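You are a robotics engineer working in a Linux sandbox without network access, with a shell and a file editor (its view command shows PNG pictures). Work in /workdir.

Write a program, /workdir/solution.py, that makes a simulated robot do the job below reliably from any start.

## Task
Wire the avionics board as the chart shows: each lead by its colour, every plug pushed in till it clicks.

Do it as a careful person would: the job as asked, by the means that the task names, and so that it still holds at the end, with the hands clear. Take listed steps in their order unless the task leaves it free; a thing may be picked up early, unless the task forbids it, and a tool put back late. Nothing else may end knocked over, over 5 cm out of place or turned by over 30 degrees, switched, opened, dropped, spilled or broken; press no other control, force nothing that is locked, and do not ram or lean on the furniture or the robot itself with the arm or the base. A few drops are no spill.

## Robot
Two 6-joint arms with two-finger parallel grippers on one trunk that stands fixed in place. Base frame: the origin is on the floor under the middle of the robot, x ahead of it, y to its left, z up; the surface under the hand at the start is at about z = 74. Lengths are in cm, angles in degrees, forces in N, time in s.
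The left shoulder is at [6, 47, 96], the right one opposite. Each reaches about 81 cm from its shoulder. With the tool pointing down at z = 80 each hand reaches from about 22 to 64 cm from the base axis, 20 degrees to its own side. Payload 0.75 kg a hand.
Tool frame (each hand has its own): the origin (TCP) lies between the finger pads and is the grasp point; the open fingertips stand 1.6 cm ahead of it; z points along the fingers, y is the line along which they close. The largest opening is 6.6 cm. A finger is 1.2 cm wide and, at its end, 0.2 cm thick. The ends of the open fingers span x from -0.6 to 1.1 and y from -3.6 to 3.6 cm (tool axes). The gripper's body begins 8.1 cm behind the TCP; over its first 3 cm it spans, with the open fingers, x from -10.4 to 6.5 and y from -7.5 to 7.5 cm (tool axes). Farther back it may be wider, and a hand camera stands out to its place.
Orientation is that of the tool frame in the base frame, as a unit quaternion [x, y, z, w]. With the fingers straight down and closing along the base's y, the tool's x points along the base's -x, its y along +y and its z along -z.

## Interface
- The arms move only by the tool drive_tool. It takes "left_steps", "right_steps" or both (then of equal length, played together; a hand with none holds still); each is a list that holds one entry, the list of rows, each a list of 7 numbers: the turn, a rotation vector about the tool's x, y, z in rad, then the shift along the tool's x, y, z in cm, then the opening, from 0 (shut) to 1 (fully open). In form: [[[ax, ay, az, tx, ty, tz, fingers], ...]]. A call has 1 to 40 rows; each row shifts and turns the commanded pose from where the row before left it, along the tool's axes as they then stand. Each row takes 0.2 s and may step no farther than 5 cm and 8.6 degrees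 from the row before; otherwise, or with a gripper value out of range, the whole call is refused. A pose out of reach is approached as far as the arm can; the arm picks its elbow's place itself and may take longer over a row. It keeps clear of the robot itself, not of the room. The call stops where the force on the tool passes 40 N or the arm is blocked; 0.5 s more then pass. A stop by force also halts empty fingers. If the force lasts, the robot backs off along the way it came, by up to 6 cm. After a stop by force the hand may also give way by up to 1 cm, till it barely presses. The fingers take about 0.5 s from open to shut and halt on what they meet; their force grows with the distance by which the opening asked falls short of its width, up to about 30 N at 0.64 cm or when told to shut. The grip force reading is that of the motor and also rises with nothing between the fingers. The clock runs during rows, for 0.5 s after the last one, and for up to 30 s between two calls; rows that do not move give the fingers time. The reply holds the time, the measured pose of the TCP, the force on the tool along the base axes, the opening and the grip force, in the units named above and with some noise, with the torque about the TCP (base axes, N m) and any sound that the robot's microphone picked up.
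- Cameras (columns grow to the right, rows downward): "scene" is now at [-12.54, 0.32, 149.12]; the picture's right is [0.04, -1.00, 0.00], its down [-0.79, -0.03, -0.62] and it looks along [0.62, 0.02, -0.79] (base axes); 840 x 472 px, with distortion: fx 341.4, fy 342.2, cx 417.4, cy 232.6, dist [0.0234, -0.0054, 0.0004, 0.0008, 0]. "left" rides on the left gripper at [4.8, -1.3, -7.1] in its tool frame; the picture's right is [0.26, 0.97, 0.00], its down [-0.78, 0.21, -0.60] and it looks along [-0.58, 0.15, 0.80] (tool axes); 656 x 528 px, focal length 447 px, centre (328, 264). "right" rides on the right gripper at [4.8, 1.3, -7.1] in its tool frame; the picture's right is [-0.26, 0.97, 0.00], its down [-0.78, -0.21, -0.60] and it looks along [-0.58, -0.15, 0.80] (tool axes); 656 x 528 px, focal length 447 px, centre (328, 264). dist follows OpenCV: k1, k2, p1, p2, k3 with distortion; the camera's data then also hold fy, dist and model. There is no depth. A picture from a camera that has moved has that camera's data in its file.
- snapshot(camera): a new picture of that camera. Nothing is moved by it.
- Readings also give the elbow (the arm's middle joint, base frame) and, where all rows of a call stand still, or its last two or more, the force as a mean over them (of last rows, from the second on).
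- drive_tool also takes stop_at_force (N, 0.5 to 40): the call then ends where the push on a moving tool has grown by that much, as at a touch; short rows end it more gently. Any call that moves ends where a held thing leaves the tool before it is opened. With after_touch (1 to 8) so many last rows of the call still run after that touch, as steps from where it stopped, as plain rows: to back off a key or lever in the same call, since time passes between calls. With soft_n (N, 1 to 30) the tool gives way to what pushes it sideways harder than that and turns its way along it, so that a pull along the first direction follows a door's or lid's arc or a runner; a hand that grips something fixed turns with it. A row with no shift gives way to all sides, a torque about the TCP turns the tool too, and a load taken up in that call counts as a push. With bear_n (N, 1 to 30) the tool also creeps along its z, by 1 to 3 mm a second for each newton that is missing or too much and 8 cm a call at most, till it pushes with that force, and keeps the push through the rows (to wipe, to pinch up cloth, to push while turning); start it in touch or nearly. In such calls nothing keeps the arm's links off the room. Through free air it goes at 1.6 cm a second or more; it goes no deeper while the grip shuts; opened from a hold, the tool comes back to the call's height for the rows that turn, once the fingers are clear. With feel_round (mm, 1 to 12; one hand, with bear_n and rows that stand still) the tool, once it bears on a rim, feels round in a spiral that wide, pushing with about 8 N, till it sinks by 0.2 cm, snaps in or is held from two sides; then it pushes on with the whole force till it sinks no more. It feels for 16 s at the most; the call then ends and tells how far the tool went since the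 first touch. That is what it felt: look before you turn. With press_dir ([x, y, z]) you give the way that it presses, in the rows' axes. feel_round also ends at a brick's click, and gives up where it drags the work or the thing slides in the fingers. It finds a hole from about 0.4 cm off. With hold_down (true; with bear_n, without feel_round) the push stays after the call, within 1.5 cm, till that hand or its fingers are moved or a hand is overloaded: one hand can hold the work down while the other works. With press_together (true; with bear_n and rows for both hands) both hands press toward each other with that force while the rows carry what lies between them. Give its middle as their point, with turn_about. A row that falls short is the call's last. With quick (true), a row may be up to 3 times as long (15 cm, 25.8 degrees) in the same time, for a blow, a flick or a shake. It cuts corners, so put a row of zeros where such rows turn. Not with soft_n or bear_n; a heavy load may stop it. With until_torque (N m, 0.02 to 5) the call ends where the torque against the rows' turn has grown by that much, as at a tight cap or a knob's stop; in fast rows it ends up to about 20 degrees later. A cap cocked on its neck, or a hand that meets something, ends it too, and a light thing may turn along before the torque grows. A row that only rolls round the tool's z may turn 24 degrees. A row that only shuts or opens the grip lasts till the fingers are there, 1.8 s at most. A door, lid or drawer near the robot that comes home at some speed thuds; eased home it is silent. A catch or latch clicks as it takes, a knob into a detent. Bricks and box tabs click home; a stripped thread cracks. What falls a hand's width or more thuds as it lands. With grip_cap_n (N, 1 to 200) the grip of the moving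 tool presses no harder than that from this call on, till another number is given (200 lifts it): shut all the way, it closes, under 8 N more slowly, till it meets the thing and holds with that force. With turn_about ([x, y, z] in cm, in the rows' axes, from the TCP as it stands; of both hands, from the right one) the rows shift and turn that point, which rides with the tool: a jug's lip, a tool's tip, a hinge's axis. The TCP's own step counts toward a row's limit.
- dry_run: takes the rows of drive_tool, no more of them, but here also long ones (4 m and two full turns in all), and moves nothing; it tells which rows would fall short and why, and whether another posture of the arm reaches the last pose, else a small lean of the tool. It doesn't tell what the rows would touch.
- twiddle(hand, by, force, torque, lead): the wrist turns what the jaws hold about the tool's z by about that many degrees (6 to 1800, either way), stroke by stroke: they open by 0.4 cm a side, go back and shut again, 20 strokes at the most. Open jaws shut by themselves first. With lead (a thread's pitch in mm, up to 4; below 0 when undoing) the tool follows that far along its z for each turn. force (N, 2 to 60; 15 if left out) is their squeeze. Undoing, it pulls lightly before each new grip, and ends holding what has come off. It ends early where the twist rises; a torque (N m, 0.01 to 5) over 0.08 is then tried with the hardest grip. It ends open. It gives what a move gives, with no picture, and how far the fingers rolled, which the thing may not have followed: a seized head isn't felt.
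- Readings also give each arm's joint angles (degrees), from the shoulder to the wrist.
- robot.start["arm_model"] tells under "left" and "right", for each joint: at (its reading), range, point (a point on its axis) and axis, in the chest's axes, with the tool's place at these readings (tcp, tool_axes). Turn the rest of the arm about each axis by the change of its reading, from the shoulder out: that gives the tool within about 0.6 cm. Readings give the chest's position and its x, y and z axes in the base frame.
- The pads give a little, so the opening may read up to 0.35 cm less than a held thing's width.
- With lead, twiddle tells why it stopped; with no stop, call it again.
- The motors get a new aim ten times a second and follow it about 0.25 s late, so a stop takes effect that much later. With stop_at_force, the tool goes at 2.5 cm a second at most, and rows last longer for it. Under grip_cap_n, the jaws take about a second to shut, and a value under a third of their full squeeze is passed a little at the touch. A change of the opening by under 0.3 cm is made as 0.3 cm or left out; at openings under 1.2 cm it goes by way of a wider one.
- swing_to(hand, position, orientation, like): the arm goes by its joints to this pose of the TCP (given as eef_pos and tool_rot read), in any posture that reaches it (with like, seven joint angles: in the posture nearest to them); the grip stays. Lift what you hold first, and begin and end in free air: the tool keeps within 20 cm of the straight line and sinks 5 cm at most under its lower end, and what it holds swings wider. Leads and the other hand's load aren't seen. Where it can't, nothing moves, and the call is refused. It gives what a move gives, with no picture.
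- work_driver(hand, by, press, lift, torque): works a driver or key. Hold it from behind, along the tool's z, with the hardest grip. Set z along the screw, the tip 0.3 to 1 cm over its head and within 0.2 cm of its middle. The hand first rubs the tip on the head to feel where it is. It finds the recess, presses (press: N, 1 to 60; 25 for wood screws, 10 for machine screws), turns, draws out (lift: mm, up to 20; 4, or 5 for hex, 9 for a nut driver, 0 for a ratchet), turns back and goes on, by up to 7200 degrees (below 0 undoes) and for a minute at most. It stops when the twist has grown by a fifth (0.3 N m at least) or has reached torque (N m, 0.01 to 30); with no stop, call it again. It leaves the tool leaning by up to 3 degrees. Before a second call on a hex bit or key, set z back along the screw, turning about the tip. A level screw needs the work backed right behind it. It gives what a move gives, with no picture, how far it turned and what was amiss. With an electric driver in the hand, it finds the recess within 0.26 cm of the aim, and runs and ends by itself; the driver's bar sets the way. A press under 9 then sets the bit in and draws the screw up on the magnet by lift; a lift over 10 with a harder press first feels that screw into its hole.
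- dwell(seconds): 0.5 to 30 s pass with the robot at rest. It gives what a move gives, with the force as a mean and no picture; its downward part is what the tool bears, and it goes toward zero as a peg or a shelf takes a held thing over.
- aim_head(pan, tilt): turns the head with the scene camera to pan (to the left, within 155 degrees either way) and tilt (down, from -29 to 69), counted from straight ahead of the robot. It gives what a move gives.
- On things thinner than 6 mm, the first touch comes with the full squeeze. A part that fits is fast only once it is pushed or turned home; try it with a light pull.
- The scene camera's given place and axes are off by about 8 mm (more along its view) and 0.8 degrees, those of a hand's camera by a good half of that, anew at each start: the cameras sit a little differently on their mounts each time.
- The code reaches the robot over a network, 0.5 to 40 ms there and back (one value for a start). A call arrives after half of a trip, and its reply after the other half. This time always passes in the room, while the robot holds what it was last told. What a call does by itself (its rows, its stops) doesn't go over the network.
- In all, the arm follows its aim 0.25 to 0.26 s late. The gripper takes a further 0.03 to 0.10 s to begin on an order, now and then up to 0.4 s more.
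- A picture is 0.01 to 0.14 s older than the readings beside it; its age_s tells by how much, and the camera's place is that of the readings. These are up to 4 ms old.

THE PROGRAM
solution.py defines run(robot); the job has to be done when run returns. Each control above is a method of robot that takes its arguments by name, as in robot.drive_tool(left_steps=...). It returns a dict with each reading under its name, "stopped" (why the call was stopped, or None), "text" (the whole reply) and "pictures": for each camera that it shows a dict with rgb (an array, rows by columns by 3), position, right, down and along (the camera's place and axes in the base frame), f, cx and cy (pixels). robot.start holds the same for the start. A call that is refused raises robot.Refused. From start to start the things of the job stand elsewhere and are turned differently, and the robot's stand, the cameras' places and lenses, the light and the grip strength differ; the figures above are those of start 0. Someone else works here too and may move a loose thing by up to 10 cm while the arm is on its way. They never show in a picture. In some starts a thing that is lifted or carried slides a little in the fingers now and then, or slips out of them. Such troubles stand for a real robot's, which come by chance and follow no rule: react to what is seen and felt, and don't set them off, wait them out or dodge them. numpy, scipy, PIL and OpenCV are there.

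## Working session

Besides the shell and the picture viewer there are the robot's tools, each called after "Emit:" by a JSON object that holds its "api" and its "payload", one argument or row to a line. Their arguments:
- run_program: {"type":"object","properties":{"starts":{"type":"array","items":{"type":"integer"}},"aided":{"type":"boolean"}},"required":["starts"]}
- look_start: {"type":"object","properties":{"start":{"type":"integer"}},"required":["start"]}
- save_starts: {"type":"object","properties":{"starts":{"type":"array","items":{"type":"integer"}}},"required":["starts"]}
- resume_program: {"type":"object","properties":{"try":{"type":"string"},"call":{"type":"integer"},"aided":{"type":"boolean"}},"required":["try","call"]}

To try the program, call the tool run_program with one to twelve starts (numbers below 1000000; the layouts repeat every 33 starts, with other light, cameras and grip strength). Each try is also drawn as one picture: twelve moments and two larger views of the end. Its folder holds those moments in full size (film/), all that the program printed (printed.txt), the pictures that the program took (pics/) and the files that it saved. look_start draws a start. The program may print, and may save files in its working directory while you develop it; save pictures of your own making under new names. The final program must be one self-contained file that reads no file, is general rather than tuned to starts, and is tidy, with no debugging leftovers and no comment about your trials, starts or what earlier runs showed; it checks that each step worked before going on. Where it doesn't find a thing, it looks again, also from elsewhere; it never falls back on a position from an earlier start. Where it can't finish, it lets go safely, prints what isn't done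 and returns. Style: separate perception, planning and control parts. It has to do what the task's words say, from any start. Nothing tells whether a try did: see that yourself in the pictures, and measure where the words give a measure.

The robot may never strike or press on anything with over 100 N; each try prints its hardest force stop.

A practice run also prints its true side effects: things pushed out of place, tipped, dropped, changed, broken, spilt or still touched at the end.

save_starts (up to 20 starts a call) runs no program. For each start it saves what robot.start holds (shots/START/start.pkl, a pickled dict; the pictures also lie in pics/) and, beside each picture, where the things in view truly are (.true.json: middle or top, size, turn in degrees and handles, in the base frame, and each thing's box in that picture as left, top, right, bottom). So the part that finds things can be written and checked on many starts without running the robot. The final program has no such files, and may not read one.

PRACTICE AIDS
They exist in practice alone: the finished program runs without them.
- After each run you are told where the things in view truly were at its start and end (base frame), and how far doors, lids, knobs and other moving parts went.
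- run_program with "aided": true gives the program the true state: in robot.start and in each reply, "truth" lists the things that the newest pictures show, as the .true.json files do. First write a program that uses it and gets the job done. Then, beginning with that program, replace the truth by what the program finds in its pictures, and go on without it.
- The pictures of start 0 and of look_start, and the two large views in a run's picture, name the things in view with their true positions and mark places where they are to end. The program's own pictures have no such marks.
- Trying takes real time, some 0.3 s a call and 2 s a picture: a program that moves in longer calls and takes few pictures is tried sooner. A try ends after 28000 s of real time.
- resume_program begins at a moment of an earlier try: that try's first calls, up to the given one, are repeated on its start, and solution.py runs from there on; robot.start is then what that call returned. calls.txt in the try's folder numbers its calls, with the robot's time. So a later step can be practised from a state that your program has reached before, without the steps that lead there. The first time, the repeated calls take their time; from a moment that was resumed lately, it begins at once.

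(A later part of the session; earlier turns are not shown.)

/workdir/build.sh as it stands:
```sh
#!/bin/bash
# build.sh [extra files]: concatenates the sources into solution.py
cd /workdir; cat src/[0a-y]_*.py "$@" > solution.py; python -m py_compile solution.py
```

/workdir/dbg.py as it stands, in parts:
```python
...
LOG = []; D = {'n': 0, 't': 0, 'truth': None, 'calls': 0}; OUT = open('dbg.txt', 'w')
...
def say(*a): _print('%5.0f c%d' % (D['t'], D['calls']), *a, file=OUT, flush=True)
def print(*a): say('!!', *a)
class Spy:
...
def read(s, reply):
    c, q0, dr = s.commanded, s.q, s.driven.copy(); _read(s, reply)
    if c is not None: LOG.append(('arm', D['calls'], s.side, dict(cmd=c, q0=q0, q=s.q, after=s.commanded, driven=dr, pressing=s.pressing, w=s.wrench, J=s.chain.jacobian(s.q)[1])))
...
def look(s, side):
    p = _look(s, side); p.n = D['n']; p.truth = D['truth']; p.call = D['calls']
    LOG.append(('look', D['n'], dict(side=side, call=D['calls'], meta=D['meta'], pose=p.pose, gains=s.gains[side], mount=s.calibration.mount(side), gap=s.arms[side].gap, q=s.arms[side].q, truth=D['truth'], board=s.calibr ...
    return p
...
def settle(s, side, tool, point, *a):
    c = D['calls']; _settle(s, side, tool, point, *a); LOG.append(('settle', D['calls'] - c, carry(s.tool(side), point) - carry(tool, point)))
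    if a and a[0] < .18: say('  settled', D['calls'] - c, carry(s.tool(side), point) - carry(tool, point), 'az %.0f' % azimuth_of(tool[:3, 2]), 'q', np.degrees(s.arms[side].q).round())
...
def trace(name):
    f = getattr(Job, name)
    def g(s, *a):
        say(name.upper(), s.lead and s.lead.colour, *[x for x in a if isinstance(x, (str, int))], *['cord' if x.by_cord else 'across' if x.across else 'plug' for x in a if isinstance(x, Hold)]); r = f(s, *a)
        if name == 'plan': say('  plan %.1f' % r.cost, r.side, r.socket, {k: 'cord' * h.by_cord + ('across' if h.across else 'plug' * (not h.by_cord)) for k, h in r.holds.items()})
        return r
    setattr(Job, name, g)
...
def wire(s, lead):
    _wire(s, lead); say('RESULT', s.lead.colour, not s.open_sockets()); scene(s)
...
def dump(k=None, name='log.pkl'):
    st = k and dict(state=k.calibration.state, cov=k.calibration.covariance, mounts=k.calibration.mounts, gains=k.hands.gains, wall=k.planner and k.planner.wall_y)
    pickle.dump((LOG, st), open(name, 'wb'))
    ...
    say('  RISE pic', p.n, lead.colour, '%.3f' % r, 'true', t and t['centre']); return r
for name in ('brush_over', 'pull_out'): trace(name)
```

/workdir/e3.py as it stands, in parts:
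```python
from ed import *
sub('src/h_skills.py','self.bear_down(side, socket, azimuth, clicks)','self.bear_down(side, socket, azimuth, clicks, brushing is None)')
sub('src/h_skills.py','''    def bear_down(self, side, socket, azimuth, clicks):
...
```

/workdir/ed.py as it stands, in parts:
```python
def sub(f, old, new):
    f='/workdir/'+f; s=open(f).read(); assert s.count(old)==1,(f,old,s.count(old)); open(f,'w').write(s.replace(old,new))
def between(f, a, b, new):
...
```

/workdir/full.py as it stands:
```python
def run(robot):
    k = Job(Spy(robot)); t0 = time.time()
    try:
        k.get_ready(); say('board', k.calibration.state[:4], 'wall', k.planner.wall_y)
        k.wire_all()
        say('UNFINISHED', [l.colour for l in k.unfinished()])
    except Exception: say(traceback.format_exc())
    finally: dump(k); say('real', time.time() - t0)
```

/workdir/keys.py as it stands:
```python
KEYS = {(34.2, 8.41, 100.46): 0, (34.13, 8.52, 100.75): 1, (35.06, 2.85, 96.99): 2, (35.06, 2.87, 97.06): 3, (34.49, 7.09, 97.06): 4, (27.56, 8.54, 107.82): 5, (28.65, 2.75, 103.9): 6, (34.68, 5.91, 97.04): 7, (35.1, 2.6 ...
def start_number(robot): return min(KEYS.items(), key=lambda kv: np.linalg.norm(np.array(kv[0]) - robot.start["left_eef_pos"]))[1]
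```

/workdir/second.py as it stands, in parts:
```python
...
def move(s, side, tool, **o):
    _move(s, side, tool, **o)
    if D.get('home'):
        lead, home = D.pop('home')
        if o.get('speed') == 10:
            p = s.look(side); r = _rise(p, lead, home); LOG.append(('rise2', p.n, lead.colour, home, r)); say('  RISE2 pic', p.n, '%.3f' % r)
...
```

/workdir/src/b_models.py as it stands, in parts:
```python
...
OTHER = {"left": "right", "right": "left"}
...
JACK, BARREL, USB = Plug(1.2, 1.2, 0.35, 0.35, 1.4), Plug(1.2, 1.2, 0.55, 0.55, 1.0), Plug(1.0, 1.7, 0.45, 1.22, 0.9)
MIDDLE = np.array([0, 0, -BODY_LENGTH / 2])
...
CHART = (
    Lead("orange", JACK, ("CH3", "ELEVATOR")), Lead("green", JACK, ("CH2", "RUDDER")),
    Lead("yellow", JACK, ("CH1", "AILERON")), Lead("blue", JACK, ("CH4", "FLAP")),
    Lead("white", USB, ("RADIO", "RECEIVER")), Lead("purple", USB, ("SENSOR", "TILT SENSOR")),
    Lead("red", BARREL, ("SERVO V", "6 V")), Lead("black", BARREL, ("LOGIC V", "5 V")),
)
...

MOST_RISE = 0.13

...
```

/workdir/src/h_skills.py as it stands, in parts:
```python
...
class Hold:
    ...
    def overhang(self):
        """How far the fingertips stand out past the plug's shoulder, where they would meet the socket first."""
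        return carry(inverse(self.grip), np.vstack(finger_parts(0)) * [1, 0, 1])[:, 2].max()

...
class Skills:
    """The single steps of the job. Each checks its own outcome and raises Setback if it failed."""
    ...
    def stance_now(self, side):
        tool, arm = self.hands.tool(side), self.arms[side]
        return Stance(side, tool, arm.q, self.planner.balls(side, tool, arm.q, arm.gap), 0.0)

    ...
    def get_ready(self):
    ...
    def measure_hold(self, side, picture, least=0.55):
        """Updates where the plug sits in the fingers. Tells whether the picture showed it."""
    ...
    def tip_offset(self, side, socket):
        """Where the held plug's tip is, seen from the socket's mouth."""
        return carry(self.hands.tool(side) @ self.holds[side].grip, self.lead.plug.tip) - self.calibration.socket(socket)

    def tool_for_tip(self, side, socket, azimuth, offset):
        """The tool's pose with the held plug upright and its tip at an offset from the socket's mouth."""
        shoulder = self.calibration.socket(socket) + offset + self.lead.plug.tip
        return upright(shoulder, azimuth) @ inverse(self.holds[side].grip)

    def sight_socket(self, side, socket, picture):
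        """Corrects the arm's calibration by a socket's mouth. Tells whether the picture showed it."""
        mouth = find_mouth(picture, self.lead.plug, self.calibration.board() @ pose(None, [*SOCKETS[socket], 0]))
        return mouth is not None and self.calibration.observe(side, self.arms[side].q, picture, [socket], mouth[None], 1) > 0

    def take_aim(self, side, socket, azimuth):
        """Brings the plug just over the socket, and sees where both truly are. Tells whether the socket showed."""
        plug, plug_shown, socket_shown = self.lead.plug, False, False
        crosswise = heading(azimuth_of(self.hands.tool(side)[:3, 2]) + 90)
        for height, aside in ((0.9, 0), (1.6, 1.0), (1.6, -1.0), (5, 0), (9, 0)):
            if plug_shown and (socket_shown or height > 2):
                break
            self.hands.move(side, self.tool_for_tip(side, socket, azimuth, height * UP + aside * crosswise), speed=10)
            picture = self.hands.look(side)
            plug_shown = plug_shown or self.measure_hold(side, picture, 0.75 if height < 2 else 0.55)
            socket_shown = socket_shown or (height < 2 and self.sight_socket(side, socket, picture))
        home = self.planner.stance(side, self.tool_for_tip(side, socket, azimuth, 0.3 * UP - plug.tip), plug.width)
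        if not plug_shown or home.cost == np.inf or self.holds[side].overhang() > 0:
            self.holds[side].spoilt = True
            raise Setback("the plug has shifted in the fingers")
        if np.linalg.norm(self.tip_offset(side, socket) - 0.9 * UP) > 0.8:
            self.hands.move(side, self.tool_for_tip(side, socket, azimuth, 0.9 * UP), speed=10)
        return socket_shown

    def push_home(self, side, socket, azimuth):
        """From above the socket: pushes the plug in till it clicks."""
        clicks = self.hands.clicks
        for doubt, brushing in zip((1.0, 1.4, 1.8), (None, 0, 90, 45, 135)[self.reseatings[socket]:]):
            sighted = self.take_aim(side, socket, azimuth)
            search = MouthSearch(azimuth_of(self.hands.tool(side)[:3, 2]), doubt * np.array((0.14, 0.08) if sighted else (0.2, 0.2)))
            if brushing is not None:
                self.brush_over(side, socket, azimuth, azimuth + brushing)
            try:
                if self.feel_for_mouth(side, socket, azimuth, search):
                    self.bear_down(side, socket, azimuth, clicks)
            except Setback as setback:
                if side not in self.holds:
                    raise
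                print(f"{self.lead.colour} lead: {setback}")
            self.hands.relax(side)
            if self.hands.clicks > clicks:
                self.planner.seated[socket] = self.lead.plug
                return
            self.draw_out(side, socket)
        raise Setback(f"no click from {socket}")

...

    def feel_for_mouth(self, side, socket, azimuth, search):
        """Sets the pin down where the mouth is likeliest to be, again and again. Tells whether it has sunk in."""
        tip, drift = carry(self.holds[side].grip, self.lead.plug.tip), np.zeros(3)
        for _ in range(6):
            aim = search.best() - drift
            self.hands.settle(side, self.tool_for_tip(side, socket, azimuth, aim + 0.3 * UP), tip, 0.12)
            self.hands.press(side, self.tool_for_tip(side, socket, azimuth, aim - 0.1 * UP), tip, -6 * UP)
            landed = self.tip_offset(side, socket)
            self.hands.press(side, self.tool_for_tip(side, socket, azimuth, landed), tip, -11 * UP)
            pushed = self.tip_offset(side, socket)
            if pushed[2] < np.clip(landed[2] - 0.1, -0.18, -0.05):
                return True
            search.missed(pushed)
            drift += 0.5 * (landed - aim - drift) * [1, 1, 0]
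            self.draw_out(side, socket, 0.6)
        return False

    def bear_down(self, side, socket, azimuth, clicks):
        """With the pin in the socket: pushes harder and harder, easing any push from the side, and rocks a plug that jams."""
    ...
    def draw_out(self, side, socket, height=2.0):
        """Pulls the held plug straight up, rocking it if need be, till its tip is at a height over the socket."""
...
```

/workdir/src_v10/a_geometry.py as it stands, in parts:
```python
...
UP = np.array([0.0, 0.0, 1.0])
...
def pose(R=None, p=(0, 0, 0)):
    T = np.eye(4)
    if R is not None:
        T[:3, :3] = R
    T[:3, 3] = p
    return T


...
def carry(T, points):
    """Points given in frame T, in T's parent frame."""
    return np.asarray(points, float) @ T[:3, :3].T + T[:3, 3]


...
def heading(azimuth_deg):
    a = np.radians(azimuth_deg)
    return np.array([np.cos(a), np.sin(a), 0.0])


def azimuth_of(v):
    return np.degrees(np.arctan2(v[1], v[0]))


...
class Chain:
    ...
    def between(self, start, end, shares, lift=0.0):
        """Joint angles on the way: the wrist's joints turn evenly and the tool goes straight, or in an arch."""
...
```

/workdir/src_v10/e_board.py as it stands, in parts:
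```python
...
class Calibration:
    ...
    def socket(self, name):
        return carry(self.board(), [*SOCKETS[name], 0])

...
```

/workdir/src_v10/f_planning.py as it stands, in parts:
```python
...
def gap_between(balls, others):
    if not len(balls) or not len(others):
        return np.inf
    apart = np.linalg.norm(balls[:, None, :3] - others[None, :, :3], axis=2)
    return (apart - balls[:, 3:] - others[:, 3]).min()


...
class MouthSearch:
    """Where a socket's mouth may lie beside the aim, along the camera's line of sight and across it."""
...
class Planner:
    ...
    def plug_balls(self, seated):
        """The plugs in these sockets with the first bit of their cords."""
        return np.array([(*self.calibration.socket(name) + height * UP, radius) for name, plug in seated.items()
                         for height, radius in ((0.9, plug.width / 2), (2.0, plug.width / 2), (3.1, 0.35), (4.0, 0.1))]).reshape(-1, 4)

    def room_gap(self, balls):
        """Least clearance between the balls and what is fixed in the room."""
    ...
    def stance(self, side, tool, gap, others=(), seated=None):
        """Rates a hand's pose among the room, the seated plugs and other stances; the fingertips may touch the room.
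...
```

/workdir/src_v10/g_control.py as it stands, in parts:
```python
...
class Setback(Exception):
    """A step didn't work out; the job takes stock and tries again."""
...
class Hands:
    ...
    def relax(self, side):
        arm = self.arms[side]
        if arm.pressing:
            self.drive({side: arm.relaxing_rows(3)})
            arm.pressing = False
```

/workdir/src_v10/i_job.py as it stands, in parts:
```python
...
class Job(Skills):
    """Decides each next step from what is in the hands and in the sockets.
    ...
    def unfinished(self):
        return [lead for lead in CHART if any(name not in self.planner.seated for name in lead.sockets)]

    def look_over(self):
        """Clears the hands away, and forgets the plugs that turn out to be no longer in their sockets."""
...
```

```bash
cd /workdir && cat > /tmp/e.py <<'EOF'
import sys; sys.path.insert(0,'/workdir')
from ed import *
f='src/h_skills.py'
sub('src/b_models.py','MOST_RISE = 0.13','MOST_RISE = 0.15')
between(f,'    def take_aim(','    def feel_for_mouth(','''    def take_aim(self, side, socket, azimuth):
        """Brings the plug just over the socket, and sees where both truly are.

        Tells whether the socket showed, and the azimuth of a cord that passes under a jack's shoulder, if any.
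        """
        plug, plug_shown, socket_shown, cord = self.lead.plug, False, False, None
        crosswise = heading(azimuth_of(self.hands.tool(side)[:3, 2]) + 90)
        for height, aside in ((0.9, 0), (1.6, 1.0), (1.6, -1.0), (5, 0), (9, 0)):
            if plug_shown and (socket_shown or height > 2):
                break
            self.hands.move(side, self.tool_for_tip(side, socket, azimuth, height * UP + aside * crosswise), speed=10)
            picture = self.hands.look(side)
            plug_shown = plug_shown or self.measure_hold(side, picture, 0.75 if height < 2 else 0.55)
            socket_shown = socket_shown or (height < 2 and self.sight_socket(side, socket, picture))
            if height < 1 and plug is JACK:
                cord = cord_under(picture, plug, self.hands.tool(side) @ self.holds[side].grip)
        home = self.planner.stance(side, self.tool_for_tip(side, socket, azimuth, 0.3 * UP - plug.tip), plug.width)
        if not plug_shown or home.cost == np.inf or self.holds[side].overhang() > 0:
            self.holds[side].spoilt = True
            raise Setback("the plug has shifted in the fingers")
        if np.linalg.norm(self.tip_offset(side, socket) - 0.9 * UP) > 0.8:
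            self.hands.move(side, self.tool_for_tip(side, socket, azimuth, 0.9 * UP), speed=10)
        return socket_shown, cord

    def push_home(self, side, socket, azimuth):
        """From above the socket: pushes the plug in till it clicks."""
        clicks = self.hands.clicks
        for doubt, brushing in zip((1.0, 1.4, 1.8), (None, 0, 90, 45, 135)[self.reseatings[socket]:]):
            sighted, cord = self.take_aim(side, socket, azimuth)
            search = MouthSearch(azimuth_of(self.hands.tool(side)[:3, 2]), doubt * np.array((0.14, 0.08) if sighted else (0.2, 0.2)))
            if cord is not None:
                self.edge_in(side, socket, azimuth, cord)
            elif brushing is not None:
                self.brush_over(side, socket, azimuth, azimuth + brushing)
            try:
                if self.feel_for_mouth(side, socket, azimuth, search):
                    self.bear_down(side, socket, azimuth, clicks)
            except Setback as setback:
                if side not in self.holds:
                    raise
                print(f"{self.lead.colour} lead: {setback}")
            self.hands.relax(side)
            if self.hands.clicks > clicks:
                self.planner.seated[socket] = self.lead.plug
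                return
            self.draw_out(side, socket)
        raise Setback(f"no click from {socket}")

    def has_room(self, side, tool):
        """Whether a hand and the plug in it can be at a pose."""
        plug, others = self.lead.plug, [self.stance_now(OTHER[side])]
        body = np.column_stack([carry(tool @ self.holds[side].grip, [-0.6 * UP, MIDDLE]), [plug.width / 2] * 2])
        clearance = min(self.planner.room_gap(body), gap_between(body, self.planner.plug_balls(self.planner.seated)))
        return clearance > 0.3 and self.planner.stance(side, tool, self.arms[side].gap, others).cost < np.inf

    def edge_in(self, side, socket, azimuth, bearing):
        """Comes down beside the socket and in from there, so that the plug's side shoves away a cord that lies at the bearing."""
        tip = carry(self.holds[side].grip, self.lead.plug.tip)
        for run_up, turn, top in product((2.2, 1.4), (0, 30, -30), (6, 4)):
            tools = [self.tool_for_tip(side, socket, azimuth, along * heading(bearing + turn) + height * UP)
                     for along, height in ((0, top), (-run_up, top), (-run_up, 1.0), (-0.8, 0.65), (1.0, 0.65))]
            if all(self.has_room(side, tool) for tool in tools):
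                for tool in tools:
                    self.hands.move(side, tool, speed=10)
                    self.hands.settle(side, tool, tip, 0.4, 1)
                return

    def brush_over(self, side, socket, azimuth, bearing):
        """Draws the pin low along the mouth's edge, which pushes away a cord that lies on the socket."""
        tip = carry(self.holds[side].grip, self.lead.plug.tip)
        tools = [self.tool_for_tip(side, socket, azimuth, along * heading(bearing) + 0.5 * heading(bearing + 90) + height * UP)
                 for along, height in ((-1.2, 1.5), (-1.2, 0.1), (1.3, 0.1), (0.8, 1.5))]
        if all(self.planner.stance(side, tool, self.arms[side].gap).cost < np.inf for tool in tools):
            for tool in tools:
                self.hands.settle(side, tool, tip, 0.15, 2)

''')
sub('dbg.py',"for name in ('brush_over', 'pull_out'): trace(name)","""for name in ('brush_over', 'pull_out'): trace(name)
_cord = cord_under
def cord_under(p, plug, T):
    r = _cord(p, plug, T); LOG.append(('cord', p.n, T, r))
    if r is not None: say('  CORD pic', p.n, '%.0f' % r)
    return r
_edge = Skills.edge_in
def edge_in(s, side, socket, azimuth, bearing):
    c = D['calls']; _edge(s, side, socket, azimuth, bearing); say('EDGE_IN', socket, 'az %.0f bearing %.0f' % (azimuth, bearing), 'calls', D['calls'] - c, s.tip_offset(side, socket))
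Skills.edge_in = edge_in""")
EOF
python /tmp/e.py && cat fake.py | head -120; grep -n "def carry" -A4 src/a_geometry.py
```

```text
# kinematic stand-in for the robot: catches plain programming and planning errors before a real run
exec(open('dev.py').read())
N=int(sys.argv[2]); d=load(f'shots/{N}/start.pkl')
class Fake:
    start=d
    class Refused(Exception): pass
    def __init__(s): s.r={k:v for k,v in d.items() if k!='pictures'}; s.r['stopped']=None; s.r['text']=''; s.ch={h:Chain(d['arm_model'][h],pose(None,[0,0,96])) for h in SIDES}; s.M={h:inverse(read_tool(d,h))@Picture(d['pictures'][h]).pose for h in SIDES}
    def snapshot(s,camera):
        p=dict(d['pictures'][camera])
        if camera in SIDES: T=read_tool(s.r,camera)@s.M[camera]; p.update(right=T[:3,0],down=T[:3,1],along=T[:3,2],position=T[:3,3])
        return {'pictures':{camera:p}}
    def aim_head(s,**k): return s.r
    def dwell(s,**k): return s.r
    def drive_tool(s,**k):
        for h in SIDES:
            if h+'_steps' in k:
                T=read_tool(s.r,h); q=np.radians(s.r[h+'_joint angles']); m=s.ch[h].moving; assert len(k[h+'_steps'][0])<=40
                for w in k[h+'_steps'][0]: T=nudged(T,np.r_[w[3:6],w[:3]]); q[m]=s.ch[h].solve(T,q[m])
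                s.r[h+'_eef_pos']=T[:3,3]; s.r[h+'_tool_rot']=Rotation.from_matrix(T[:3,:3]).as_quat(); s.r[h+'_joint angles']=np.degrees(q); s.r[h+'_finger_gap']=w[6]*6.6 or GAP[h]
        s.r['t']+=.5+.2*len(k.get('left_steps',k.get('right_steps'))[0]); s.r['heard']='snap'
        return dict(s.r)
Arm.LAG_BACK=Arm.LAG_FORTH=np.zeros(6)
Calibration.observe=lambda *a:9
find_mouth=lambda *a:np.zeros(2)
fit_fingers=lambda p,m,g:(m,spread(.01,.01))
colour_gains=lambda *a:np.ones(3)
find_plug=lambda p,l,e,*a:Sighting(e.pose,spread(.1,2),1)
if len(sys.argv)>3: CHART=tuple(next(l for l in CHART if l.colour==c) for c in sys.argv[3].split(','))
TAG=sys.argv[4] if len(sys.argv)>4 else ''
exec(open('keys.py').read()); start_number=lambda r:N; clutter=lambda *a:0
lying_plugs=lambda p,l,z:[Sighting(pose(frame_along([-1,0,0],[0,-1,0]),(27,32 if l.colour in 'orange yellow white black' else -40,74.6)),spread(.1,2),1)]
exec(open('dbg.py').read().replace("'dbg.txt'","'fake/%d%s.txt'"%(N,TAG)).replace("pickle.dump((LOG, st), open(name, 'wb'))","pass")); GAP={}
_c=Skills.close_on
def c_(s,side,hold): GAP[side]=hold.width(s.lead.plug)-.15; _c(s,side,hold)
Skills.close_on=c_
exec(open(sys.argv[1]).read()); t=time.time(); run(Fake()); print('cpu',time.time()-t)
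37:def carry(T, points):
38-    """Points given in frame T, in T's parent frame."""
39-    return np.asarray(points, float) @ T[:3, :3].T + T[:3, 3]
40-
41-
```

```bash
cd /workdir && cat > forced.py <<'EOF'
def cord_under(p, plug, T): return azimuth_of(T[:3,3]-p.pose[:3,3]) + [0,45,180,-45][D['calls']%4]
_r=seated_rise
def seated_rise(p, lead, home): return 0.2 if D['calls']%5==0 else _r(p,lead,home)
exec(open('full.py').read())
EOF
./build.sh; (python fake.py forced.py 11 & python fake.py forced.py 7; wait) 2>&1 | tail; grep -h "EDGE_IN\|!!\|Trace\|Error\|UNFIN" fake/11.txt fake/7.txt | cut -c1-130
```

```text
   69 c64 EDGE_IN CH3 az -10 bearing -63 calls 5 [ 0.46 -0.89  0.65]
   90 c82 EDGE_IN ELEVATOR az -10 bearing 43 calls 5 [0.73 0.68 0.65]
  137 c127 EDGE_IN CH2 az -80 bearing 108 calls 5 [-0.31  0.95  0.65]
  155 c145 EDGE_IN RUDDER az 10 bearing 2 calls 5 [1.   0.04 0.65]
  199 c189 EDGE_IN CH1 az 10 bearing 2 calls 5 [1.   0.01 0.65]
  219 c207 EDGE_IN AILERON az 0 bearing 188 calls 5 [-0.79 -0.61  0.65]
  263 c252 EDGE_IN CH4 az -30 bearing -67 calls 5 [ 0.39 -0.92  0.65]
  285 c270 EDGE_IN FLAP az -30 bearing 7 calls 5 [0.99 0.13 0.65]
  342 c330 !! white lead: the plug stands 0.20 cm proud of RECEIVER
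  399 c390 !! purple lead: the plug stands 0.20 cm proud of TILT SENSOR
  447 c440 !! purple lead: the plug stands 0.20 cm proud of SENSOR
  462 c460 !! purple lead: the plug stands 0.20 cm proud of SENSOR
  517 c520 !! red lead: the plug stands 0.20 cm proud of 6 V
  533 c540 !! red lead: the plug stands 0.20 cm proud of 6 V
  621 c625 !! black lead: the plug stands 0.20 cm proud of 5 V
  652 c658 UNFINISHED []
  652 c658 !! cpu 87.3248438835144
   72 c63 EDGE_IN CH3 az -30 bearing 142 calls 5 [-0.79  0.61  0.65]
   78 c70 !! orange lead: the plug stands 0.20 cm proud of CH3
   91 c86 EDGE_IN CH3 az -30 bearing 7 calls 5 [1.   0.12 0.66]
  111 c104 EDGE_IN ELEVATOR az -30 bearing -67 calls 5 [ 0.39 -0.92  0.65]
  155 c148 EDGE_IN CH2 az -30 bearing -67 calls 5 [ 0.39 -0.92  0.65]
  160 c155 !! green lead: the plug stands 0.20 cm proud of CH2
  172 c169 EDGE_IN CH2 az -30 bearing -22 calls 5 [ 0.93 -0.38  0.65]
  192 c187 EDGE_IN RUDDER az 10 bearing 183 calls 5 [-0.84 -0.54  0.65]
  240 c232 EDGE_IN CH1 az -20 bearing -73 calls 5 [ 0.3  -0.95  0.65]
  261 c250 EDGE_IN AILERON az -10 bearing 43 calls 5 [0.74 0.68 0.65]
  305 c293 EDGE_IN CH4 az 70 bearing 63 calls 5 [0.46 0.89 0.65]
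  310 c300 !! blue lead: the plug stands 0.20 cm proud of CH4
  323 c316 EDGE_IN CH4 az 70 bearing 18 calls 5 [0.95 0.3  0.65]
  363 c349 EDGE_IN FLAP az -20 bearing -28 calls 5 [ 0.89 -0.46  0.65]
  430 c410 !! white lead: the plug stands 0.20 cm proud of RECEIVER
  445 c430 !! white lead: the plug stands 0.20 cm proud of RECEIVER
  572 c555 !! red lead: the plug stands 0.20 cm proud of 6 V
  678 c653 UNFINISHED []
  678 c653 !! cpu 83.18578910827637
```

```bash
cd /workdir && cat keys.py | cut -c1-400; cat drops.py | head -20; cat runs/036_start10122/printed.txt; cat runs/036_start8096/printed.txt
```

```text
KEYS = {(34.2, 8.41, 100.46): 0, (34.13, 8.52, 100.75): 1, (35.06, 2.85, 96.99): 2, (35.06, 2.87, 97.06): 3, (34.49, 7.09, 97.06): 4, (27.56, 8.54, 107.82): 5, (28.65, 2.75, 103.9): 6, (34.68, 5.91, 97.04): 7, (35.1, 2.62, 99.69): 8, (28.48, 4.75, 105.71): 9, (34.96, 3.8, 97.02): 10, (28.13, 6.43, 105.94): 11, (35.12, 1.33, 96.92): 12, (34.53, 7.09, 103.81): 13, (35.19, -0.33, 96.98): 14, (34.89, 
def start_number(robot): return min(KEYS.items(), key=lambda kv: np.linalg.norm(np.array(kv[0]) - robot.start["left_eef_pos"]))[1]

# ---- development only: opens the fingers on purpose, to practise the recovery
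def arm_drops(k):
    rng = np.random.default_rng(int(abs(k.robot.start['left_eef_pos'][0] * 1000 + k.robot.start['right_eef_pos'][1] * 100000)) + int(k.robot.start['pictures']['scene']['rgb'].sum()) % 1000)
    a, b = rng.choice(8, 2, replace=False); D['drops'] = {CHART[a].colour: 'hang', CHART[b].colour: 'hoist'}; say('DROPS', D['drops'])
def drop(k, side, phase):
    if D['drops'].get(k.lead.colour) == phase and not k.anchors() and len(k.holds) == 1:
        del D['drops'][k.lead.colour]; say('DROP', phase, k.lead.colour, side, k.hands.tool(side)[:3, 3])
        k.hands.set_gap(side, 2.6); k.hands.wait(0.6); k.hands.set_gap(side, 0); k.hands.wait(1); scene(k)
_spot = Skills.spot_hanging
def spot_hanging(s, side, *a):
    drop(s, OTHER[side], 'hang'); return _spot(s, side, *a)
Skills.spot_hanging = spot_hanging
_hoist = Skills.hoist
def hoist(s, side, goal):
    _hoist(s, side, goal); drop(s, side, 'hoist')
Skills.hoist = hoist
def run(robot):
    k = Job(Spy(robot)); t0 = time.time(); arm_drops(k)
    try:
orange lead: the plug slides in the fingers
orange lead: the plug has shifted in the fingers
orange lead: the hanging plug is not where it can be taken
orange lead: the hanging plug is not where it can be taken
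orange lead: the hanging plug is not where it can be taken
purple lead: the hanging plug is not where it can be taken
purple lead: the hanging plug is not where it can be taken
```

```bash
cd /workdir && cat keys.py > jacks.py && cat >> jacks.py <<'EOF'
def run(robot):
    k = Job(Spy(robot)); t0 = time.time(); LEADS = {l.colour: l for l in CHART}; n = start_number(robot); say('layout', n)
    try:
        k.get_ready(); say('board', k.calibration.state[:4], 'wall', k.planner.wall_y)
        for c in ('yellow', 'orange') if n in (7, 11) else ('orange', 'green', 'yellow', 'blue'):
            for _ in range(2):
                if LEADS[c] in k.unfinished(): k.wire(LEADS[c])
        k.look_over()
        say('UNFINISHED', [l.colour for l in k.unfinished()])
    except Exception: say(traceback.format_exc())
    finally: dump(k); say('real', time.time() - t0)
EOF
./build.sh; python fake.py jacks.py 24 2>&1 | tail -3; tail -4 fake/24.txt; head -1 fake/24.txt; ./build.sh dbg.py jacks.py
```

```text
  257 c239 RECOVER blue
  267 c247 UNFINISHED ['white', 'purple', 'red', 'black']
  267 c247 real 32.27129507064819
  267 c247 !! cpu 32.34536552429199
    0 c0 layout 24
```

Emit:
{"api": "run_program", "payload": {
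  "starts": [44,8096,176,143,172,139,10122,24,156,28,160,35],
  "aided": true
}}

```text
start 44: the program ran to its end; ended at 412 s after 306 calls; force stops 0; side effects: none; picture: runs/039_start44/film.png
truly, at the start (base frame, cm): yellow lead middle [42.5, 24.3, 74.3]; yellow plug middle [28.6, 22.6, 74.6], turned -85.0 degrees; yellow plug middle [56.4, 24.9, 74.6], turned -86.0 degrees; green lead middle [41.8, -28.7, 74.3]; green plug middle [28.5, -25.1, 74.6], turned -107.0 degrees; green plug middle [55.6, -30.2, 74.6], turned -102.0 degrees; orange lead middle [52.3, 24.2, 74.3]; orange plug middle [39.0, 20.0, 74.6], turned -75.0 degrees; orange plug middle [65.9, 27.4, 74.6], turned -74.0 degrees; blue lead middle [42.3, -37.8, 74.3]; blue plug middle [28.5, -35.4, 74.6], turned -98.0 degrees; blue plug middle [56.2, -39.1, 74.6], turned -98.0 degrees; white lead middle [43.8, 19.1, 74.3]; white plug middle [31.0, 14.9, 74.5], turned -61.0 degrees; white plug middle [57.3, 20.1, 74.5], turned -83.0 degrees; red lead middle [51.3, -47.6, 74.3]
truly, at the end (base frame, cm): yellow lead middle [56.2, 4.7, 81.1]; yellow plug middle [55.3, 11.0, 78.3], turned -91.0 degrees; yellow plug middle [50.3, 0.8, 78.3], turned 131.0 degrees; green lead middle [56.5, -4.5, 82.2]; green plug middle [55.3, -9.0, 78.3], turned -80.0 degrees; green plug middle [50.3, -2.4, 78.3], turned 38.0 degrees; orange lead middle [56.1, -4.6, 81.5]; orange plug middle [55.3, 1.0, 78.3], turned -138.0 degrees; orange plug middle [50.3, -5.6, 78.3], turned 119.0 degrees; blue lead middle [54.4, -15.4, 81.2]; blue plug middle [50.3, -8.8, 78.3], turned -13.0 degrees; blue plug middle [55.3, -19.0, 78.3], turned 33.0 degrees; white lead middle [51.2, 15.7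, 75.1]; white plug middle [42.2, 18.4, 74.9], turned 36.0 degrees; white plug middle [57.9, 25.5, 74.5], turned 158.0 degrees; red lead middle [51.3, -47.6, 74.3]

start 8096: the program ran to its end; ended at 240 s after 193 calls; force stops 0; side effects: none; picture: runs/039_start8096/film.png
truly, at the start (base frame, cm): yellow lead middle [42.5, 24.3, 74.3]; yellow plug middle [28.6, 22.6, 74.6], turned -85.0 degrees; yellow plug middle [56.4, 24.9, 74.6], turned -86.0 degrees; green lead middle [41.8, -28.7, 74.3]; green plug middle [28.5, -25.1, 74.6], turned -107.0 degrees; green plug middle [55.6, -30.2, 74.6], turned -102.0 degrees; orange lead middle [52.3, 24.2, 74.3]; orange plug middle [39.0, 20.0, 74.6], turned -75.0 degrees; orange plug middle [65.9, 27.4, 74.6], turned -74.0 degrees; blue lead middle [42.3, -37.8, 74.3]; blue plug middle [28.5, -35.4, 74.6], turned -98.0 degrees; blue plug middle [56.2, -39.1, 74.6], turned -98.0 degrees; white lead middle [43.8, 19.1, 74.3]; white plug middle [31.0, 14.9, 74.5], turned -61.0 degrees; white plug middle [57.3, 20.1, 74.5], turned -83.0 degrees; red lead middle [51.3, -47.6, 74.3]
truly, at the end (base frame, cm): yellow lead middle [56.3, 4.7, 81.4]; yellow plug middle [55.3, 11.0, 78.3], turned -91.0 degrees; yellow plug middle [50.3, 0.8, 78.3], turned 133.0 degrees; green lead middle [41.8, -28.7, 74.3]; green plug middle [28.5, -25.1, 74.6], turned -107.0 degrees; green plug middle [55.6, -30.2, 74.6], turned -102.0 degrees; orange lead middle [55.8, -4.6, 83.5]; orange plug middle [55.3, 1.0, 78.3], turned -140.0 degrees; orange plug middle [50.3, -5.6, 78.3], turned 111.0 degrees; blue lead middle [42.3, -37.8, 74.3]; blue plug middle [28.5, -35.4, 74.6], turned -98.0 degrees;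 blue plug middle [56.2, -39.1, 74.6], turned -98.0 degrees; white lead middle [42.5, 6.0, 75.4]; white plug middle [32.9, 7.8, 74.9], turned 53.0 degrees; white plug middle [51.7, 14.1, 75.5], turned 132.0 degrees; red lead middle [51.3, -47.6, 74.3]

start 176: the program ran to its end; ended at 449 s after 354 calls; force stops 0; side effects: none; picture: runs/039_start176/film.png
truly, at the start (base frame, cm): yellow lead middle [42.5, 24.3, 74.3]; yellow plug middle [28.6, 22.6, 74.6], turned -85.0 degrees; yellow plug middle [56.4, 24.9, 74.6], turned -86.0 degrees; green lead middle [41.8, -28.7, 74.3]; green plug middle [28.5, -25.1, 74.6], turned -107.0 degrees; green plug middle [55.6, -30.2, 74.6], turned -102.0 degrees; orange lead middle [52.3, 24.2, 74.3]; orange plug middle [39.0, 20.0, 74.6], turned -75.0 degrees; orange plug middle [65.9, 27.4, 74.6], turned -74.0 degrees; blue lead middle [42.3, -37.8, 74.3]; blue plug middle [28.5, -35.4, 74.6], turned -98.0 degrees; blue plug middle [56.2, -39.1, 74.6], turned -98.0 degrees; white lead middle [43.8, 19.1, 74.3]; white plug middle [31.0, 14.9, 74.5], turned -61.0 degrees; white plug middle [57.3, 20.1, 74.5], turned -83.0 degrees; red lead middle [51.3, -47.6, 74.3]
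truly, at the end (base frame, cm): yellow lead middle [56.3, 4.2, 82.3]; yellow plug middle [55.3, 11.0, 78.3], turned -120.0 degrees; yellow plug middle [50.3, 0.8, 78.3], turned 41.0 degrees; green lead middle [56.5, -4.6, 82.3]; green plug middle [55.3, -9.0, 78.3], turned -79.0 degrees; green plug middle [50.3, -2.4, 78.3], turned 36.0 degrees; orange lead middle [55.9, -4.6, 81.5]; orange plug middle [55.3, 1.0, 78.3], turned -150.0 degrees; orange plug middle [50.3, -5.6, 78.3], turned 119.0 degrees; blue lead middle [56.2, -13.8, 82.0]; blue plug middle [55.3, -19.0, 78.3], turned -119.0 degrees; blue plug middle [50.3, -8.8, 78.3], turned 15.0 degrees; white lead middle [43.8, 19.1, 74.3]; white plug middle [31.0, 14.9, 74.5], turned -62.0 degrees; white plug middle [57.4, 20.1, 74.5], turned -83.0 degrees; red lead middle [51.3, -47.6, 74.3]

start 143: the program ran to its end; ended at 430 s after 317 calls; force stops 0; side effects: none; picture: runs/039_start143/film.png
truly, at the start (base frame, cm): yellow lead middle [42.5, 24.3, 74.3]; yellow plug middle [28.6, 22.6, 74.6], turned -85.0 degrees; yellow plug middle [56.4, 24.9, 74.6], turned -86.0 degrees; green lead middle [41.8, -28.7, 74.3]; green plug middle [28.5, -25.1, 74.6], turned -107.0 degrees; green plug middle [55.6, -30.2, 74.6], turned -102.0 degrees; orange lead middle [52.3, 24.2, 74.3]; orange plug middle [39.0, 20.0, 74.6], turned -75.0 degrees; orange plug middle [65.9, 27.4, 74.6], turned -74.0 degrees; blue lead middle [42.3, -37.8, 74.3]; blue plug middle [28.5, -35.4, 74.6], turned -98.0 degrees; blue plug middle [56.2, -39.1, 74.6], turned -98.0 degrees; white lead middle [43.8, 19.1, 74.3]; white plug middle [31.0, 14.9, 74.5], turned -61.0 degrees; white plug middle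 [57.3, 20.1, 74.5], turned -83.0 degrees; red lead middle [51.3, -47.6, 74.3]
truly, at the end (base frame, cm): yellow lead middle [56.1, 4.6, 81.1]; yellow plug middle [55.3, 11.0, 78.3], turned -91.0 degrees; yellow plug middle [50.3, 0.8, 78.3], turned 143.0 degrees; green lead middle [56.5, -4.5, 82.3]; green plug middle [55.3, -9.0, 78.3], turned -80.0 degrees; green plug middle [50.3, -2.4, 78.3], turned 35.0 degrees; orange lead middle [50.3, -0.7, 80.3]; orange plug middle [50.3, -5.6, 78.3], turned -143.0 degrees; orange plug middle [55.3, 1.0, 78.3], turned 30.0 degrees; blue lead middle [54.3, -15.2, 81.1]; blue plug middle [50.3, -8.8, 78.3], turned -21.0 degrees; blue plug middle [55.3, -19.0, 78.3], turned -104.0 degrees; white lead middle [43.9, 18.9, 74.3]; white plug middle [31.0, 14.8, 74.5], turned -64.0 degrees; white plug middle [57.5, 20.1, 74.5], turned -83.0 degrees; red lead middle [51.3, -47.6, 74.3]

start 172: the program ran to its end; ended at 425 s after 316 calls; force stops 0; side effects: none; picture: runs/039_start172/film.png
truly, at the start (base frame, cm): yellow lead middle [38.8, 20.7, 74.3]; yellow plug middle [24.9, 19.9, 74.6], turned -89.0 degrees; yellow plug middle [52.8, 20.4, 74.6], turned -89.0 degrees; green lead middle [49.4, -37.5, 74.3]; green plug middle [35.5, -37.3, 74.6], turned -88.0 degrees; green plug middle [63.4, -36.5, 74.6], turned -88.0 degrees; orange lead middle [49.6, 33.2, 74.3]; orange plug middle [36.0, 30.1, 74.6], turned -80.0 degrees; orange plug middle [63.4, 35.2, 74.6], turned -80.0 degrees; blue lead middle [40.0, -45.6, 74.3]; blue plug middle [26.1, -45.1, 74.6], turned -90.0 degrees; blue plug middle [54.0, -45.0, 74.6], turned -90.0 degrees; white lead middle [41.0, 15.0, 74.3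]; white plug middle [27.5, 12.6, 74.5], turned -82.0 degrees; white plug middle [54.7, 16.4, 74.5], turned -82.0 degrees; red lead middle [48.7, -50.1, 74.3]
truly, at the end (base frame, cm): yellow lead middle [51.1, -0.4, 83.2]; yellow plug middle [50.3, 6.0, 78.3], turned -99.0 degrees; yellow plug middle [45.3, -4.2, 78.2], turned 105.0 degrees; green lead middle [51.5, -10.0, 82.1]; green plug middle [50.3, -14.0, 78.3], turned -79.0 degrees; green plug middle [45.3, -7.4, 78.3], turned -30.0 degrees; orange lead middle [51.4, -9.0, 82.1]; orange plug middle [50.3, -4.0, 78.3], turned -111.0 degrees; orange plug middle [45.3, -10.6, 78.3], turned 95.0 degrees; blue lead middle [49.9, -20.1, 81.4]; blue plug middle [45.3, -13.8, 78.3], turned -20.0 degrees; blue plug middle [50.3, -24.0, 78.2], turned 66.0 degrees; white lead middle [41.0, 15.0, 74.3]; white plug middle [27.5, 12.6, 74.5], turned -82.0 degrees; white plug middle [54.7, 16.4, 74.5], turned -82.0 degrees; red lead middle [48.7, -50.1, 74.3]

start 139: the program ran to its end; ended at 399 s after 288 calls; force stops 0; side effects: none; picture: runs/039_start139/film.png
truly, at the start (base frame, cm): yellow lead middle [38.8, 20.7, 74.3]; yellow plug middle [24.9, 19.9, 74.6], turned -89.0 degrees; yellow plug middle [52.8, 20.4, 74.6], turned -89.0 degrees; green lead middle [49.4, -37.5, 74.3]; green plug middle [35.5, -37.3, 74.6], turned -88.0 degrees; green plug middle [63.4, -36.5, 74.6], turned -88.0 degrees; orange lead middle [49.6, 33.2, 74.3]; orange plug middle [36.0, 30.1, 74.6], turned -80.0 degrees; orange plug middle [63.4, 35.2, 74.6], turned -80.0 degrees; blue lead middle [40.0, -45.6, 74.3]; blue plug middle [26.1, -45.1, 74.6], turned -90.0 degrees; blue plug middle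 [54.0, -45.0, 74.6], turned -90.0 degrees; white lead middle [41.0, 15.0, 74.3]; white plug middle [27.5, 12.6, 74.5], turned -82.0 degrees; white plug middle [54.7, 16.4, 74.5], turned -82.0 degrees; red lead middle [48.7, -50.1, 74.3]
truly, at the end (base frame, cm): yellow lead middle [51.1, -0.4, 83.1]; yellow plug middle [50.3, 6.0, 78.3], turned -99.0 degrees; yellow plug middle [45.3, -4.2, 78.3], turned 104.0 degrees; green lead middle [51.5, -9.8, 82.2]; green plug middle [50.3, -14.0, 78.3], turned -80.0 degrees; green plug middle [45.3, -7.4, 78.3], turned -1.0 degrees; orange lead middle [51.4, -8.9, 82.2]; orange plug middle [50.3, -4.0, 78.3], turned -110.0 degrees; orange plug middle [45.3, -10.6, 78.3], turned 103.0 degrees; blue lead middle [50.2, -19.8, 81.6]; blue plug middle [45.3, -13.8, 78.3], turned -20.0 degrees; blue plug middle [50.3, -24.0, 78.3], turned 78.0 degrees; white lead middle [41.0, 15.0, 74.3]; white plug middle [27.5, 12.6, 74.5], turned -82.0 degrees; white plug middle [54.7, 16.4, 74.5], turned -82.0 degrees; red lead middle [48.7, -50.1, 74.3]

start 10122: the program ran to its end; ended at 471 s after 363 calls; force stops 0; side effects: none; picture: runs/039_start10122/film.png
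truly, at the start (base frame, cm): yellow lead middle [55.2, 23.8, 74.3]; yellow plug middle [41.5, 26.5, 74.6], turned -103.0 degrees; yellow plug middle [68.6, 20.0, 74.6], turned -103.0 degrees; green lead middle [45.7, -27.7, 74.3]; green plug middle [31.8, -26.1, 74.6], turned -94.0 degrees; green plug middle [59.7, -28.1, 74.6], turned -94.0 degrees; orange lead middle [52.1, 39.5, 74.3]; orange plug middle [38.1, 40.0, 74.6], turned -95.0 degrees; orange plug middle [65.9, 37.8, 74.6], turned -95.0 degrees; blue lead middle [49.6, -39.8, 74.3]; blue plug middle [35.6, -40.2, 74.6], turned -86.0 degrees; blue plug middle [63.4, -38.3, 74.6], turned -86.0 degrees; white lead middle [54.6, 18.8, 74.3]; white plug middle [41.1, 21.1, 74.5], turned -102.0 degrees; white plug middle [67.9, 15.5, 74.5], turned -102.0 degrees; red lead middle [42.6, -48.7, 74.3]
truly, at the end (base frame, cm): yellow lead middle [56.2, 5.0, 82.9]; yellow plug middle [55.3, 11.0, 78.3], turned -89.0 degrees; yellow plug middle [50.3, 0.8, 78.3], turned 125.0 degrees; green lead middle [56.5, -4.9, 82.3]; green plug middle [55.3, -9.0, 78.3], turned -80.0 degrees; green plug middle [50.3, -2.4, 78.3], turned -22.0 degrees; orange lead middle [56.5, -2.9, 82.2]; orange plug middle [55.3, 1.0, 78.3], turned -110.0 degrees; orange plug middle [50.3, -5.6, 78.3], turned 141.0 degrees; blue lead middle [54.5, -15.3, 81.3]; blue plug middle [50.3, -8.8, 78.3], turned -22.0 degrees; blue plug middle [55.3, -19.0, 78.3], turned -7.0 degrees; white lead middle [54.6, 18.8, 74.3]; white plug middle [41.1, 21.1, 74.5], turned -102.0 degrees; white plug middle [67.9, 15.5, 74.5], turned -102.0 degrees; red lead middle [42.6, -48.7, 74.3]

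start 24: the program ran to its end; ended at 384 s after 282 calls; force stops 0; side effects: none; picture: runs/039_start24/film.png
truly, at the start (base frame, cm): yellow lead middle [55.2, 23.8, 74.3]; yellow plug middle [41.5, 26.5, 74.6], turned -103.0 degrees; yellow plug middle [68.6, 20.0, 74.6], turned -103.0 degrees; green lead middle [45.7, -27.7, 74.3]; green plug middle [31.8, -26.1, 74.6], turned -94.0 degrees; green plug middle [59.7, -28.1, 74.6], turned -94.0 degrees; orange lead middle [52.1, 39.5, 74.3]; orange plug middle [38.1, 40.0, 74.6], turned -95.0 degrees; orange plug middle [65.9, 37.8, 74.6], turned -95.0 degrees; blue lead middle [49.6, -39.8, 74.3]; blue plug middle [35.6, -40.2, 74.6], turned -86.0 degrees; blue plug middle [63.4, -38.3, 74.6], turned -86.0 degrees; white lead middle [54.6, 18.8, 74.3]; white plug middle [41.1, 21.1, 74.5], turned -102.0 degrees; white plug middle [67.9, 15.5, 74.5], turned -102.0 degrees; red lead middle [42.6, -48.7, 74.3]
truly, at the end (base frame, cm): yellow lead middle [56.2, 5.1, 82.9]; yellow plug middle [55.3, 11.0, 78.3], turned -90.0 degrees; yellow plug middle [50.3, 0.8, 78.3], turned 125.0 degrees; green lead middle [56.4, -4.4, 82.7]; green plug middle [55.3, -9.0, 78.3], turned -80.0 degrees; green plug middle [50.3, -2.4, 78.3], turned 27.0 degrees; orange lead middle [56.3, -3.8, 82.6]; orange plug middle [55.3, 1.0, 78.3], turned -108.0 degrees; orange plug middle [50.3, -5.6, 78.3], turned 128.0 degrees; blue lead middle [53.8, -14.4, 83.1]; blue plug middle [50.3, -8.8, 78.3], turned -11.0 degrees; blue plug middle [55.3, -19.0, 78.2], turned 140.0 degrees; white lead middle [54.6, 18.8, 74.3]; white plug middle [41.1, 21.1, 74.5], turned -102.0 degrees; white plug middle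 [67.9, 15.5, 74.5], turned -102.0 degrees; red lead middle [42.6, -48.7, 74.3]

start 156: the program ran to its end; ended at 202 s after 158 calls; force stops 0; side effects: none; picture: runs/039_start156/film.png
truly, at the start (base frame, cm): yellow lead middle [55.2, 23.8, 74.3]; yellow plug middle [41.5, 26.5, 74.6], turned -103.0 degrees; yellow plug middle [68.6, 20.0, 74.6], turned -103.0 degrees; green lead middle [45.7, -27.7, 74.3]; green plug middle [31.8, -26.1, 74.6], turned -94.0 degrees; green plug middle [59.7, -28.1, 74.6], turned -94.0 degrees; orange lead middle [52.1, 39.5, 74.3]; orange plug middle [38.1, 40.0, 74.6], turned -95.0 degrees; orange plug middle [65.9, 37.8, 74.6], turned -95.0 degrees; blue lead middle [49.6, -39.8, 74.3]; blue plug middle [35.6, -40.2, 74.6], turned -86.0 degrees; blue plug middle [63.4, -38.3, 74.6], turned -86.0 degrees; white lead middle [54.6, 18.8, 74.3]; white plug middle [41.1, 21.1, 74.5], turned -102.0 degrees; white plug middle [67.9, 15.5, 74.5], turned -102.0 degrees; red lead middle [42.6, -48.7, 74.3]
truly, at the end (base frame, cm): yellow lead middle [56.2, 4.7, 81.3]; yellow plug middle [55.3, 11.0, 78.3], turned -90.0 degrees; yellow plug middle [50.3, 0.8, 78.2], turned 133.0 degrees; green lead middle [45.7, -27.7, 74.3]; green plug middle [31.8, -26.1, 74.6], turned -94.0 degrees; green plug middle [59.7, -28.1, 74.6], turned -94.0 degrees; orange lead middle [55.8, -4.7, 83.1]; orange plug middle [55.3, 1.0, 78.3], turned -150.0 degrees; orange plug middle [50.3, -5.6, 78.3], turned 127.0 degrees; blue lead middle [49.6, -39.8, 74.3]; blue plug middle [35.6, -40.2, 74.6], turned -86.0 degrees; blue plug middle [63.4, -38.3, 74.6], turned -86.0 degrees; white lead middle [54.6, 18.8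, 74.3]; white plug middle [41.1, 21.1, 74.5], turned -102.0 degrees; white plug middle [67.9, 15.5, 74.5], turned -102.0 degrees; red lead middle [42.6, -48.7, 74.3]

start 28: the program ran to its end; ended at 469 s after 349 calls; force stops 0; side effects: none; picture: runs/039_start28/film.png
truly, at the start (base frame, cm): yellow lead middle [51.1, 21.0, 74.3]; yellow plug middle [37.3, 19.0, 74.6], turned -84.0 degrees; yellow plug middle [65.0, 22.0, 74.6], turned -84.0 degrees; green lead middle [54.7, -39.2, 74.4]; green plug middle [41.8, -33.9, 74.6], turned -108.0 degrees; green plug middle [68.0, -43.4, 74.6], turned -109.0 degrees; orange lead middle [45.8, 31.6, 74.3]; orange plug middle [31.8, 31.2, 74.6], turned -91.0 degrees; orange plug middle [59.7, 30.8, 74.6], turned -91.0 degrees; blue lead middle [45.7, -43.7, 74.3]; blue plug middle [31.8, -43.0, 74.6], turned -90.0 degrees; blue plug middle [59.7, -43.2, 74.6], turned -90.0 degrees; white lead middle [43.6, 16.2, 74.3]; white plug middle [30.0, 14.4, 74.5], turned -85.0 degrees; white plug middle [57.3, 16.9, 74.5], turned -85.0 degrees; red lead middle [42.0, -50.8, 74.3]
truly, at the end (base frame, cm): yellow lead middle [51.1, 1.6, 80.7]; yellow plug middle [50.3, -4.2, 78.3], turned -160.0 degrees; yellow plug middle [55.3, 6.0, 78.3], turned 80.0 degrees; green lead middle [56.4, -9.5, 82.3]; green plug middle [55.3, -14.0, 78.3], turned -80.0 degrees; green plug middle [50.3, -7.4, 78.3], turned 19.0 degrees; orange lead middle [56.3, -9.2, 82.3]; orange plug middle [55.3, -4.0, 78.3], turned -120.0 degrees; orange plug middle [50.3, -10.6, 78.3], turned 99.0 degrees; blue lead middle [53.6, -19.3, 82.8]; blue plug middle [50.3, -13.8, 78.3], turned -21.0 degrees; blue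 plug middle [55.3, -24.0, 78.3], turned -125.0 degrees; white lead middle [43.6, 16.0, 74.3]; white plug middle [30.0, 14.4, 74.5], turned -86.0 degrees; white plug middle [57.3, 16.9, 74.5], turned -85.0 degrees; red lead middle [42.0, -50.8, 74.3]

start 160: the program ran to its end; ended at 407 s after 303 calls; force stops 0; side effects: none; picture: runs/039_start160/film.png
truly, at the start (base frame, cm): yellow lead middle [51.1, 21.0, 74.3]; yellow plug middle [37.3, 19.0, 74.6], turned -84.0 degrees; yellow plug middle [65.0, 22.0, 74.6], turned -84.0 degrees; green lead middle [54.7, -39.2, 74.4]; green plug middle [41.8, -33.9, 74.6], turned -108.0 degrees; green plug middle [68.0, -43.4, 74.6], turned -109.0 degrees; orange lead middle [45.8, 31.6, 74.3]; orange plug middle [31.8, 31.2, 74.6], turned -91.0 degrees; orange plug middle [59.7, 30.8, 74.6], turned -91.0 degrees; blue lead middle [45.7, -43.7, 74.3]; blue plug middle [31.8, -43.0, 74.6], turned -90.0 degrees; blue plug middle [59.7, -43.2, 74.6], turned -90.0 degrees; white lead middle [43.6, 16.2, 74.3]; white plug middle [30.0, 14.4, 74.5], turned -85.0 degrees; white plug middle [57.3, 16.9, 74.5], turned -85.0 degrees; red lead middle [42.0, -50.8, 74.3]
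truly, at the end (base frame, cm): yellow lead middle [52.8, 1.0, 79.6]; yellow plug middle [50.3, -4.2, 78.3], turned -156.0 degrees; yellow plug middle [55.3, 6.0, 78.3], turned 80.0 degrees; green lead middle [56.4, -9.4, 82.3]; green plug middle [55.3, -14.0, 78.3], turned -81.0 degrees; green plug middle [50.3, -7.4, 78.3], turned 2.0 degrees; orange lead middle [56.3, -9.1, 82.3]; orange plug middle [55.3, -4.0, 78.3], turned -121.0 degrees; orange plug middle [50.3, -10.6, 78.3], turned 101.0 degrees; blue lead middle [53.5, -19.2, 83.1]; blue plug middle [50.3, -13.8, 78.3], turned -21.0 degrees; blue plug middle [55.3, -24.0, 78.2], turned -165.0 degrees; white lead middle [43.6, 15.8, 74.3]; white plug middle [29.9, 14.4, 74.5], turned -86.0 degrees; white plug middle [57.3, 16.8, 74.5], turned -83.0 degrees; red lead middle [42.0, -50.8, 74.3]

start 35: the program ran to its end; ended at 225 s after 155 calls; force stops 0; side effects: none; picture: runs/039_start35/film.png
truly, at the start (base frame, cm): yellow lead middle [32.9, 22.0, 74.3]; yellow plug middle [46.5, 25.0, 74.6], turned -76.0 degrees; green lead middle [33.8, -29.0, 74.3]; green plug middle [47.2, -32.5, 74.6], turned -108.0 degrees; orange lead middle [33.5, 38.7, 74.3]; orange plug middle [47.4, 40.8, 74.6], turned -79.0 degrees; blue lead middle [46.1, -41.2, 74.3]; blue plug middle [32.3, -39.3, 74.6], turned -95.0 degrees; blue plug middle [60.0, -41.9, 74.6], turned -95.0 degrees; white lead middle [43.9, 22.9, 74.3]; white plug middle [30.3, 20.6, 74.5], turned -83.0 degrees; white plug middle [57.5, 24.1, 74.5], turned -83.0 degrees; red lead middle [38.7, -47.5, 74.3]; red plug middle [25.2, -50.0, 74.6], turned -77.0 degrees; red plug middle [52.0, -43.8, 74.6], turned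 -77.0 degrees; black lead middle [33.4, 30.9, 74.3]
truly, at the end (base frame, cm): yellow lead middle [46.2, 5.1, 81.3]; yellow plug middle [40.3, 0.8, 78.3], turned -72.0 degrees; yellow plug middle [45.3, 11.0, 78.3], turned 80.0 degrees; green lead middle [33.8, -29.0, 74.3]; green plug middle [47.2, -32.5, 74.6], turned -108.0 degrees; orange lead middle [43.5, -4.9, 80.8]; orange plug middle [45.3, 1.0, 78.3], turned -86.0 degrees; orange plug middle [40.3, -5.6, 78.3], turned 70.0 degrees; blue lead middle [46.1, -41.2, 74.3]; blue plug middle [32.3, -39.3, 74.6], turned -95.0 degrees; blue plug middle [60.0, -41.9, 74.6], turned -95.0 degrees; white lead middle [43.8, 23.1, 74.3]; white plug middle [30.3, 20.6, 74.5], turned -82.0 degrees; white plug middle [57.4, 24.2, 74.5], turned -85.0 degrees; red lead middle [38.7, -47.5, 74.3]; red plug middle [25.2, -50.0, 74.6], turned -77.0 degrees
```

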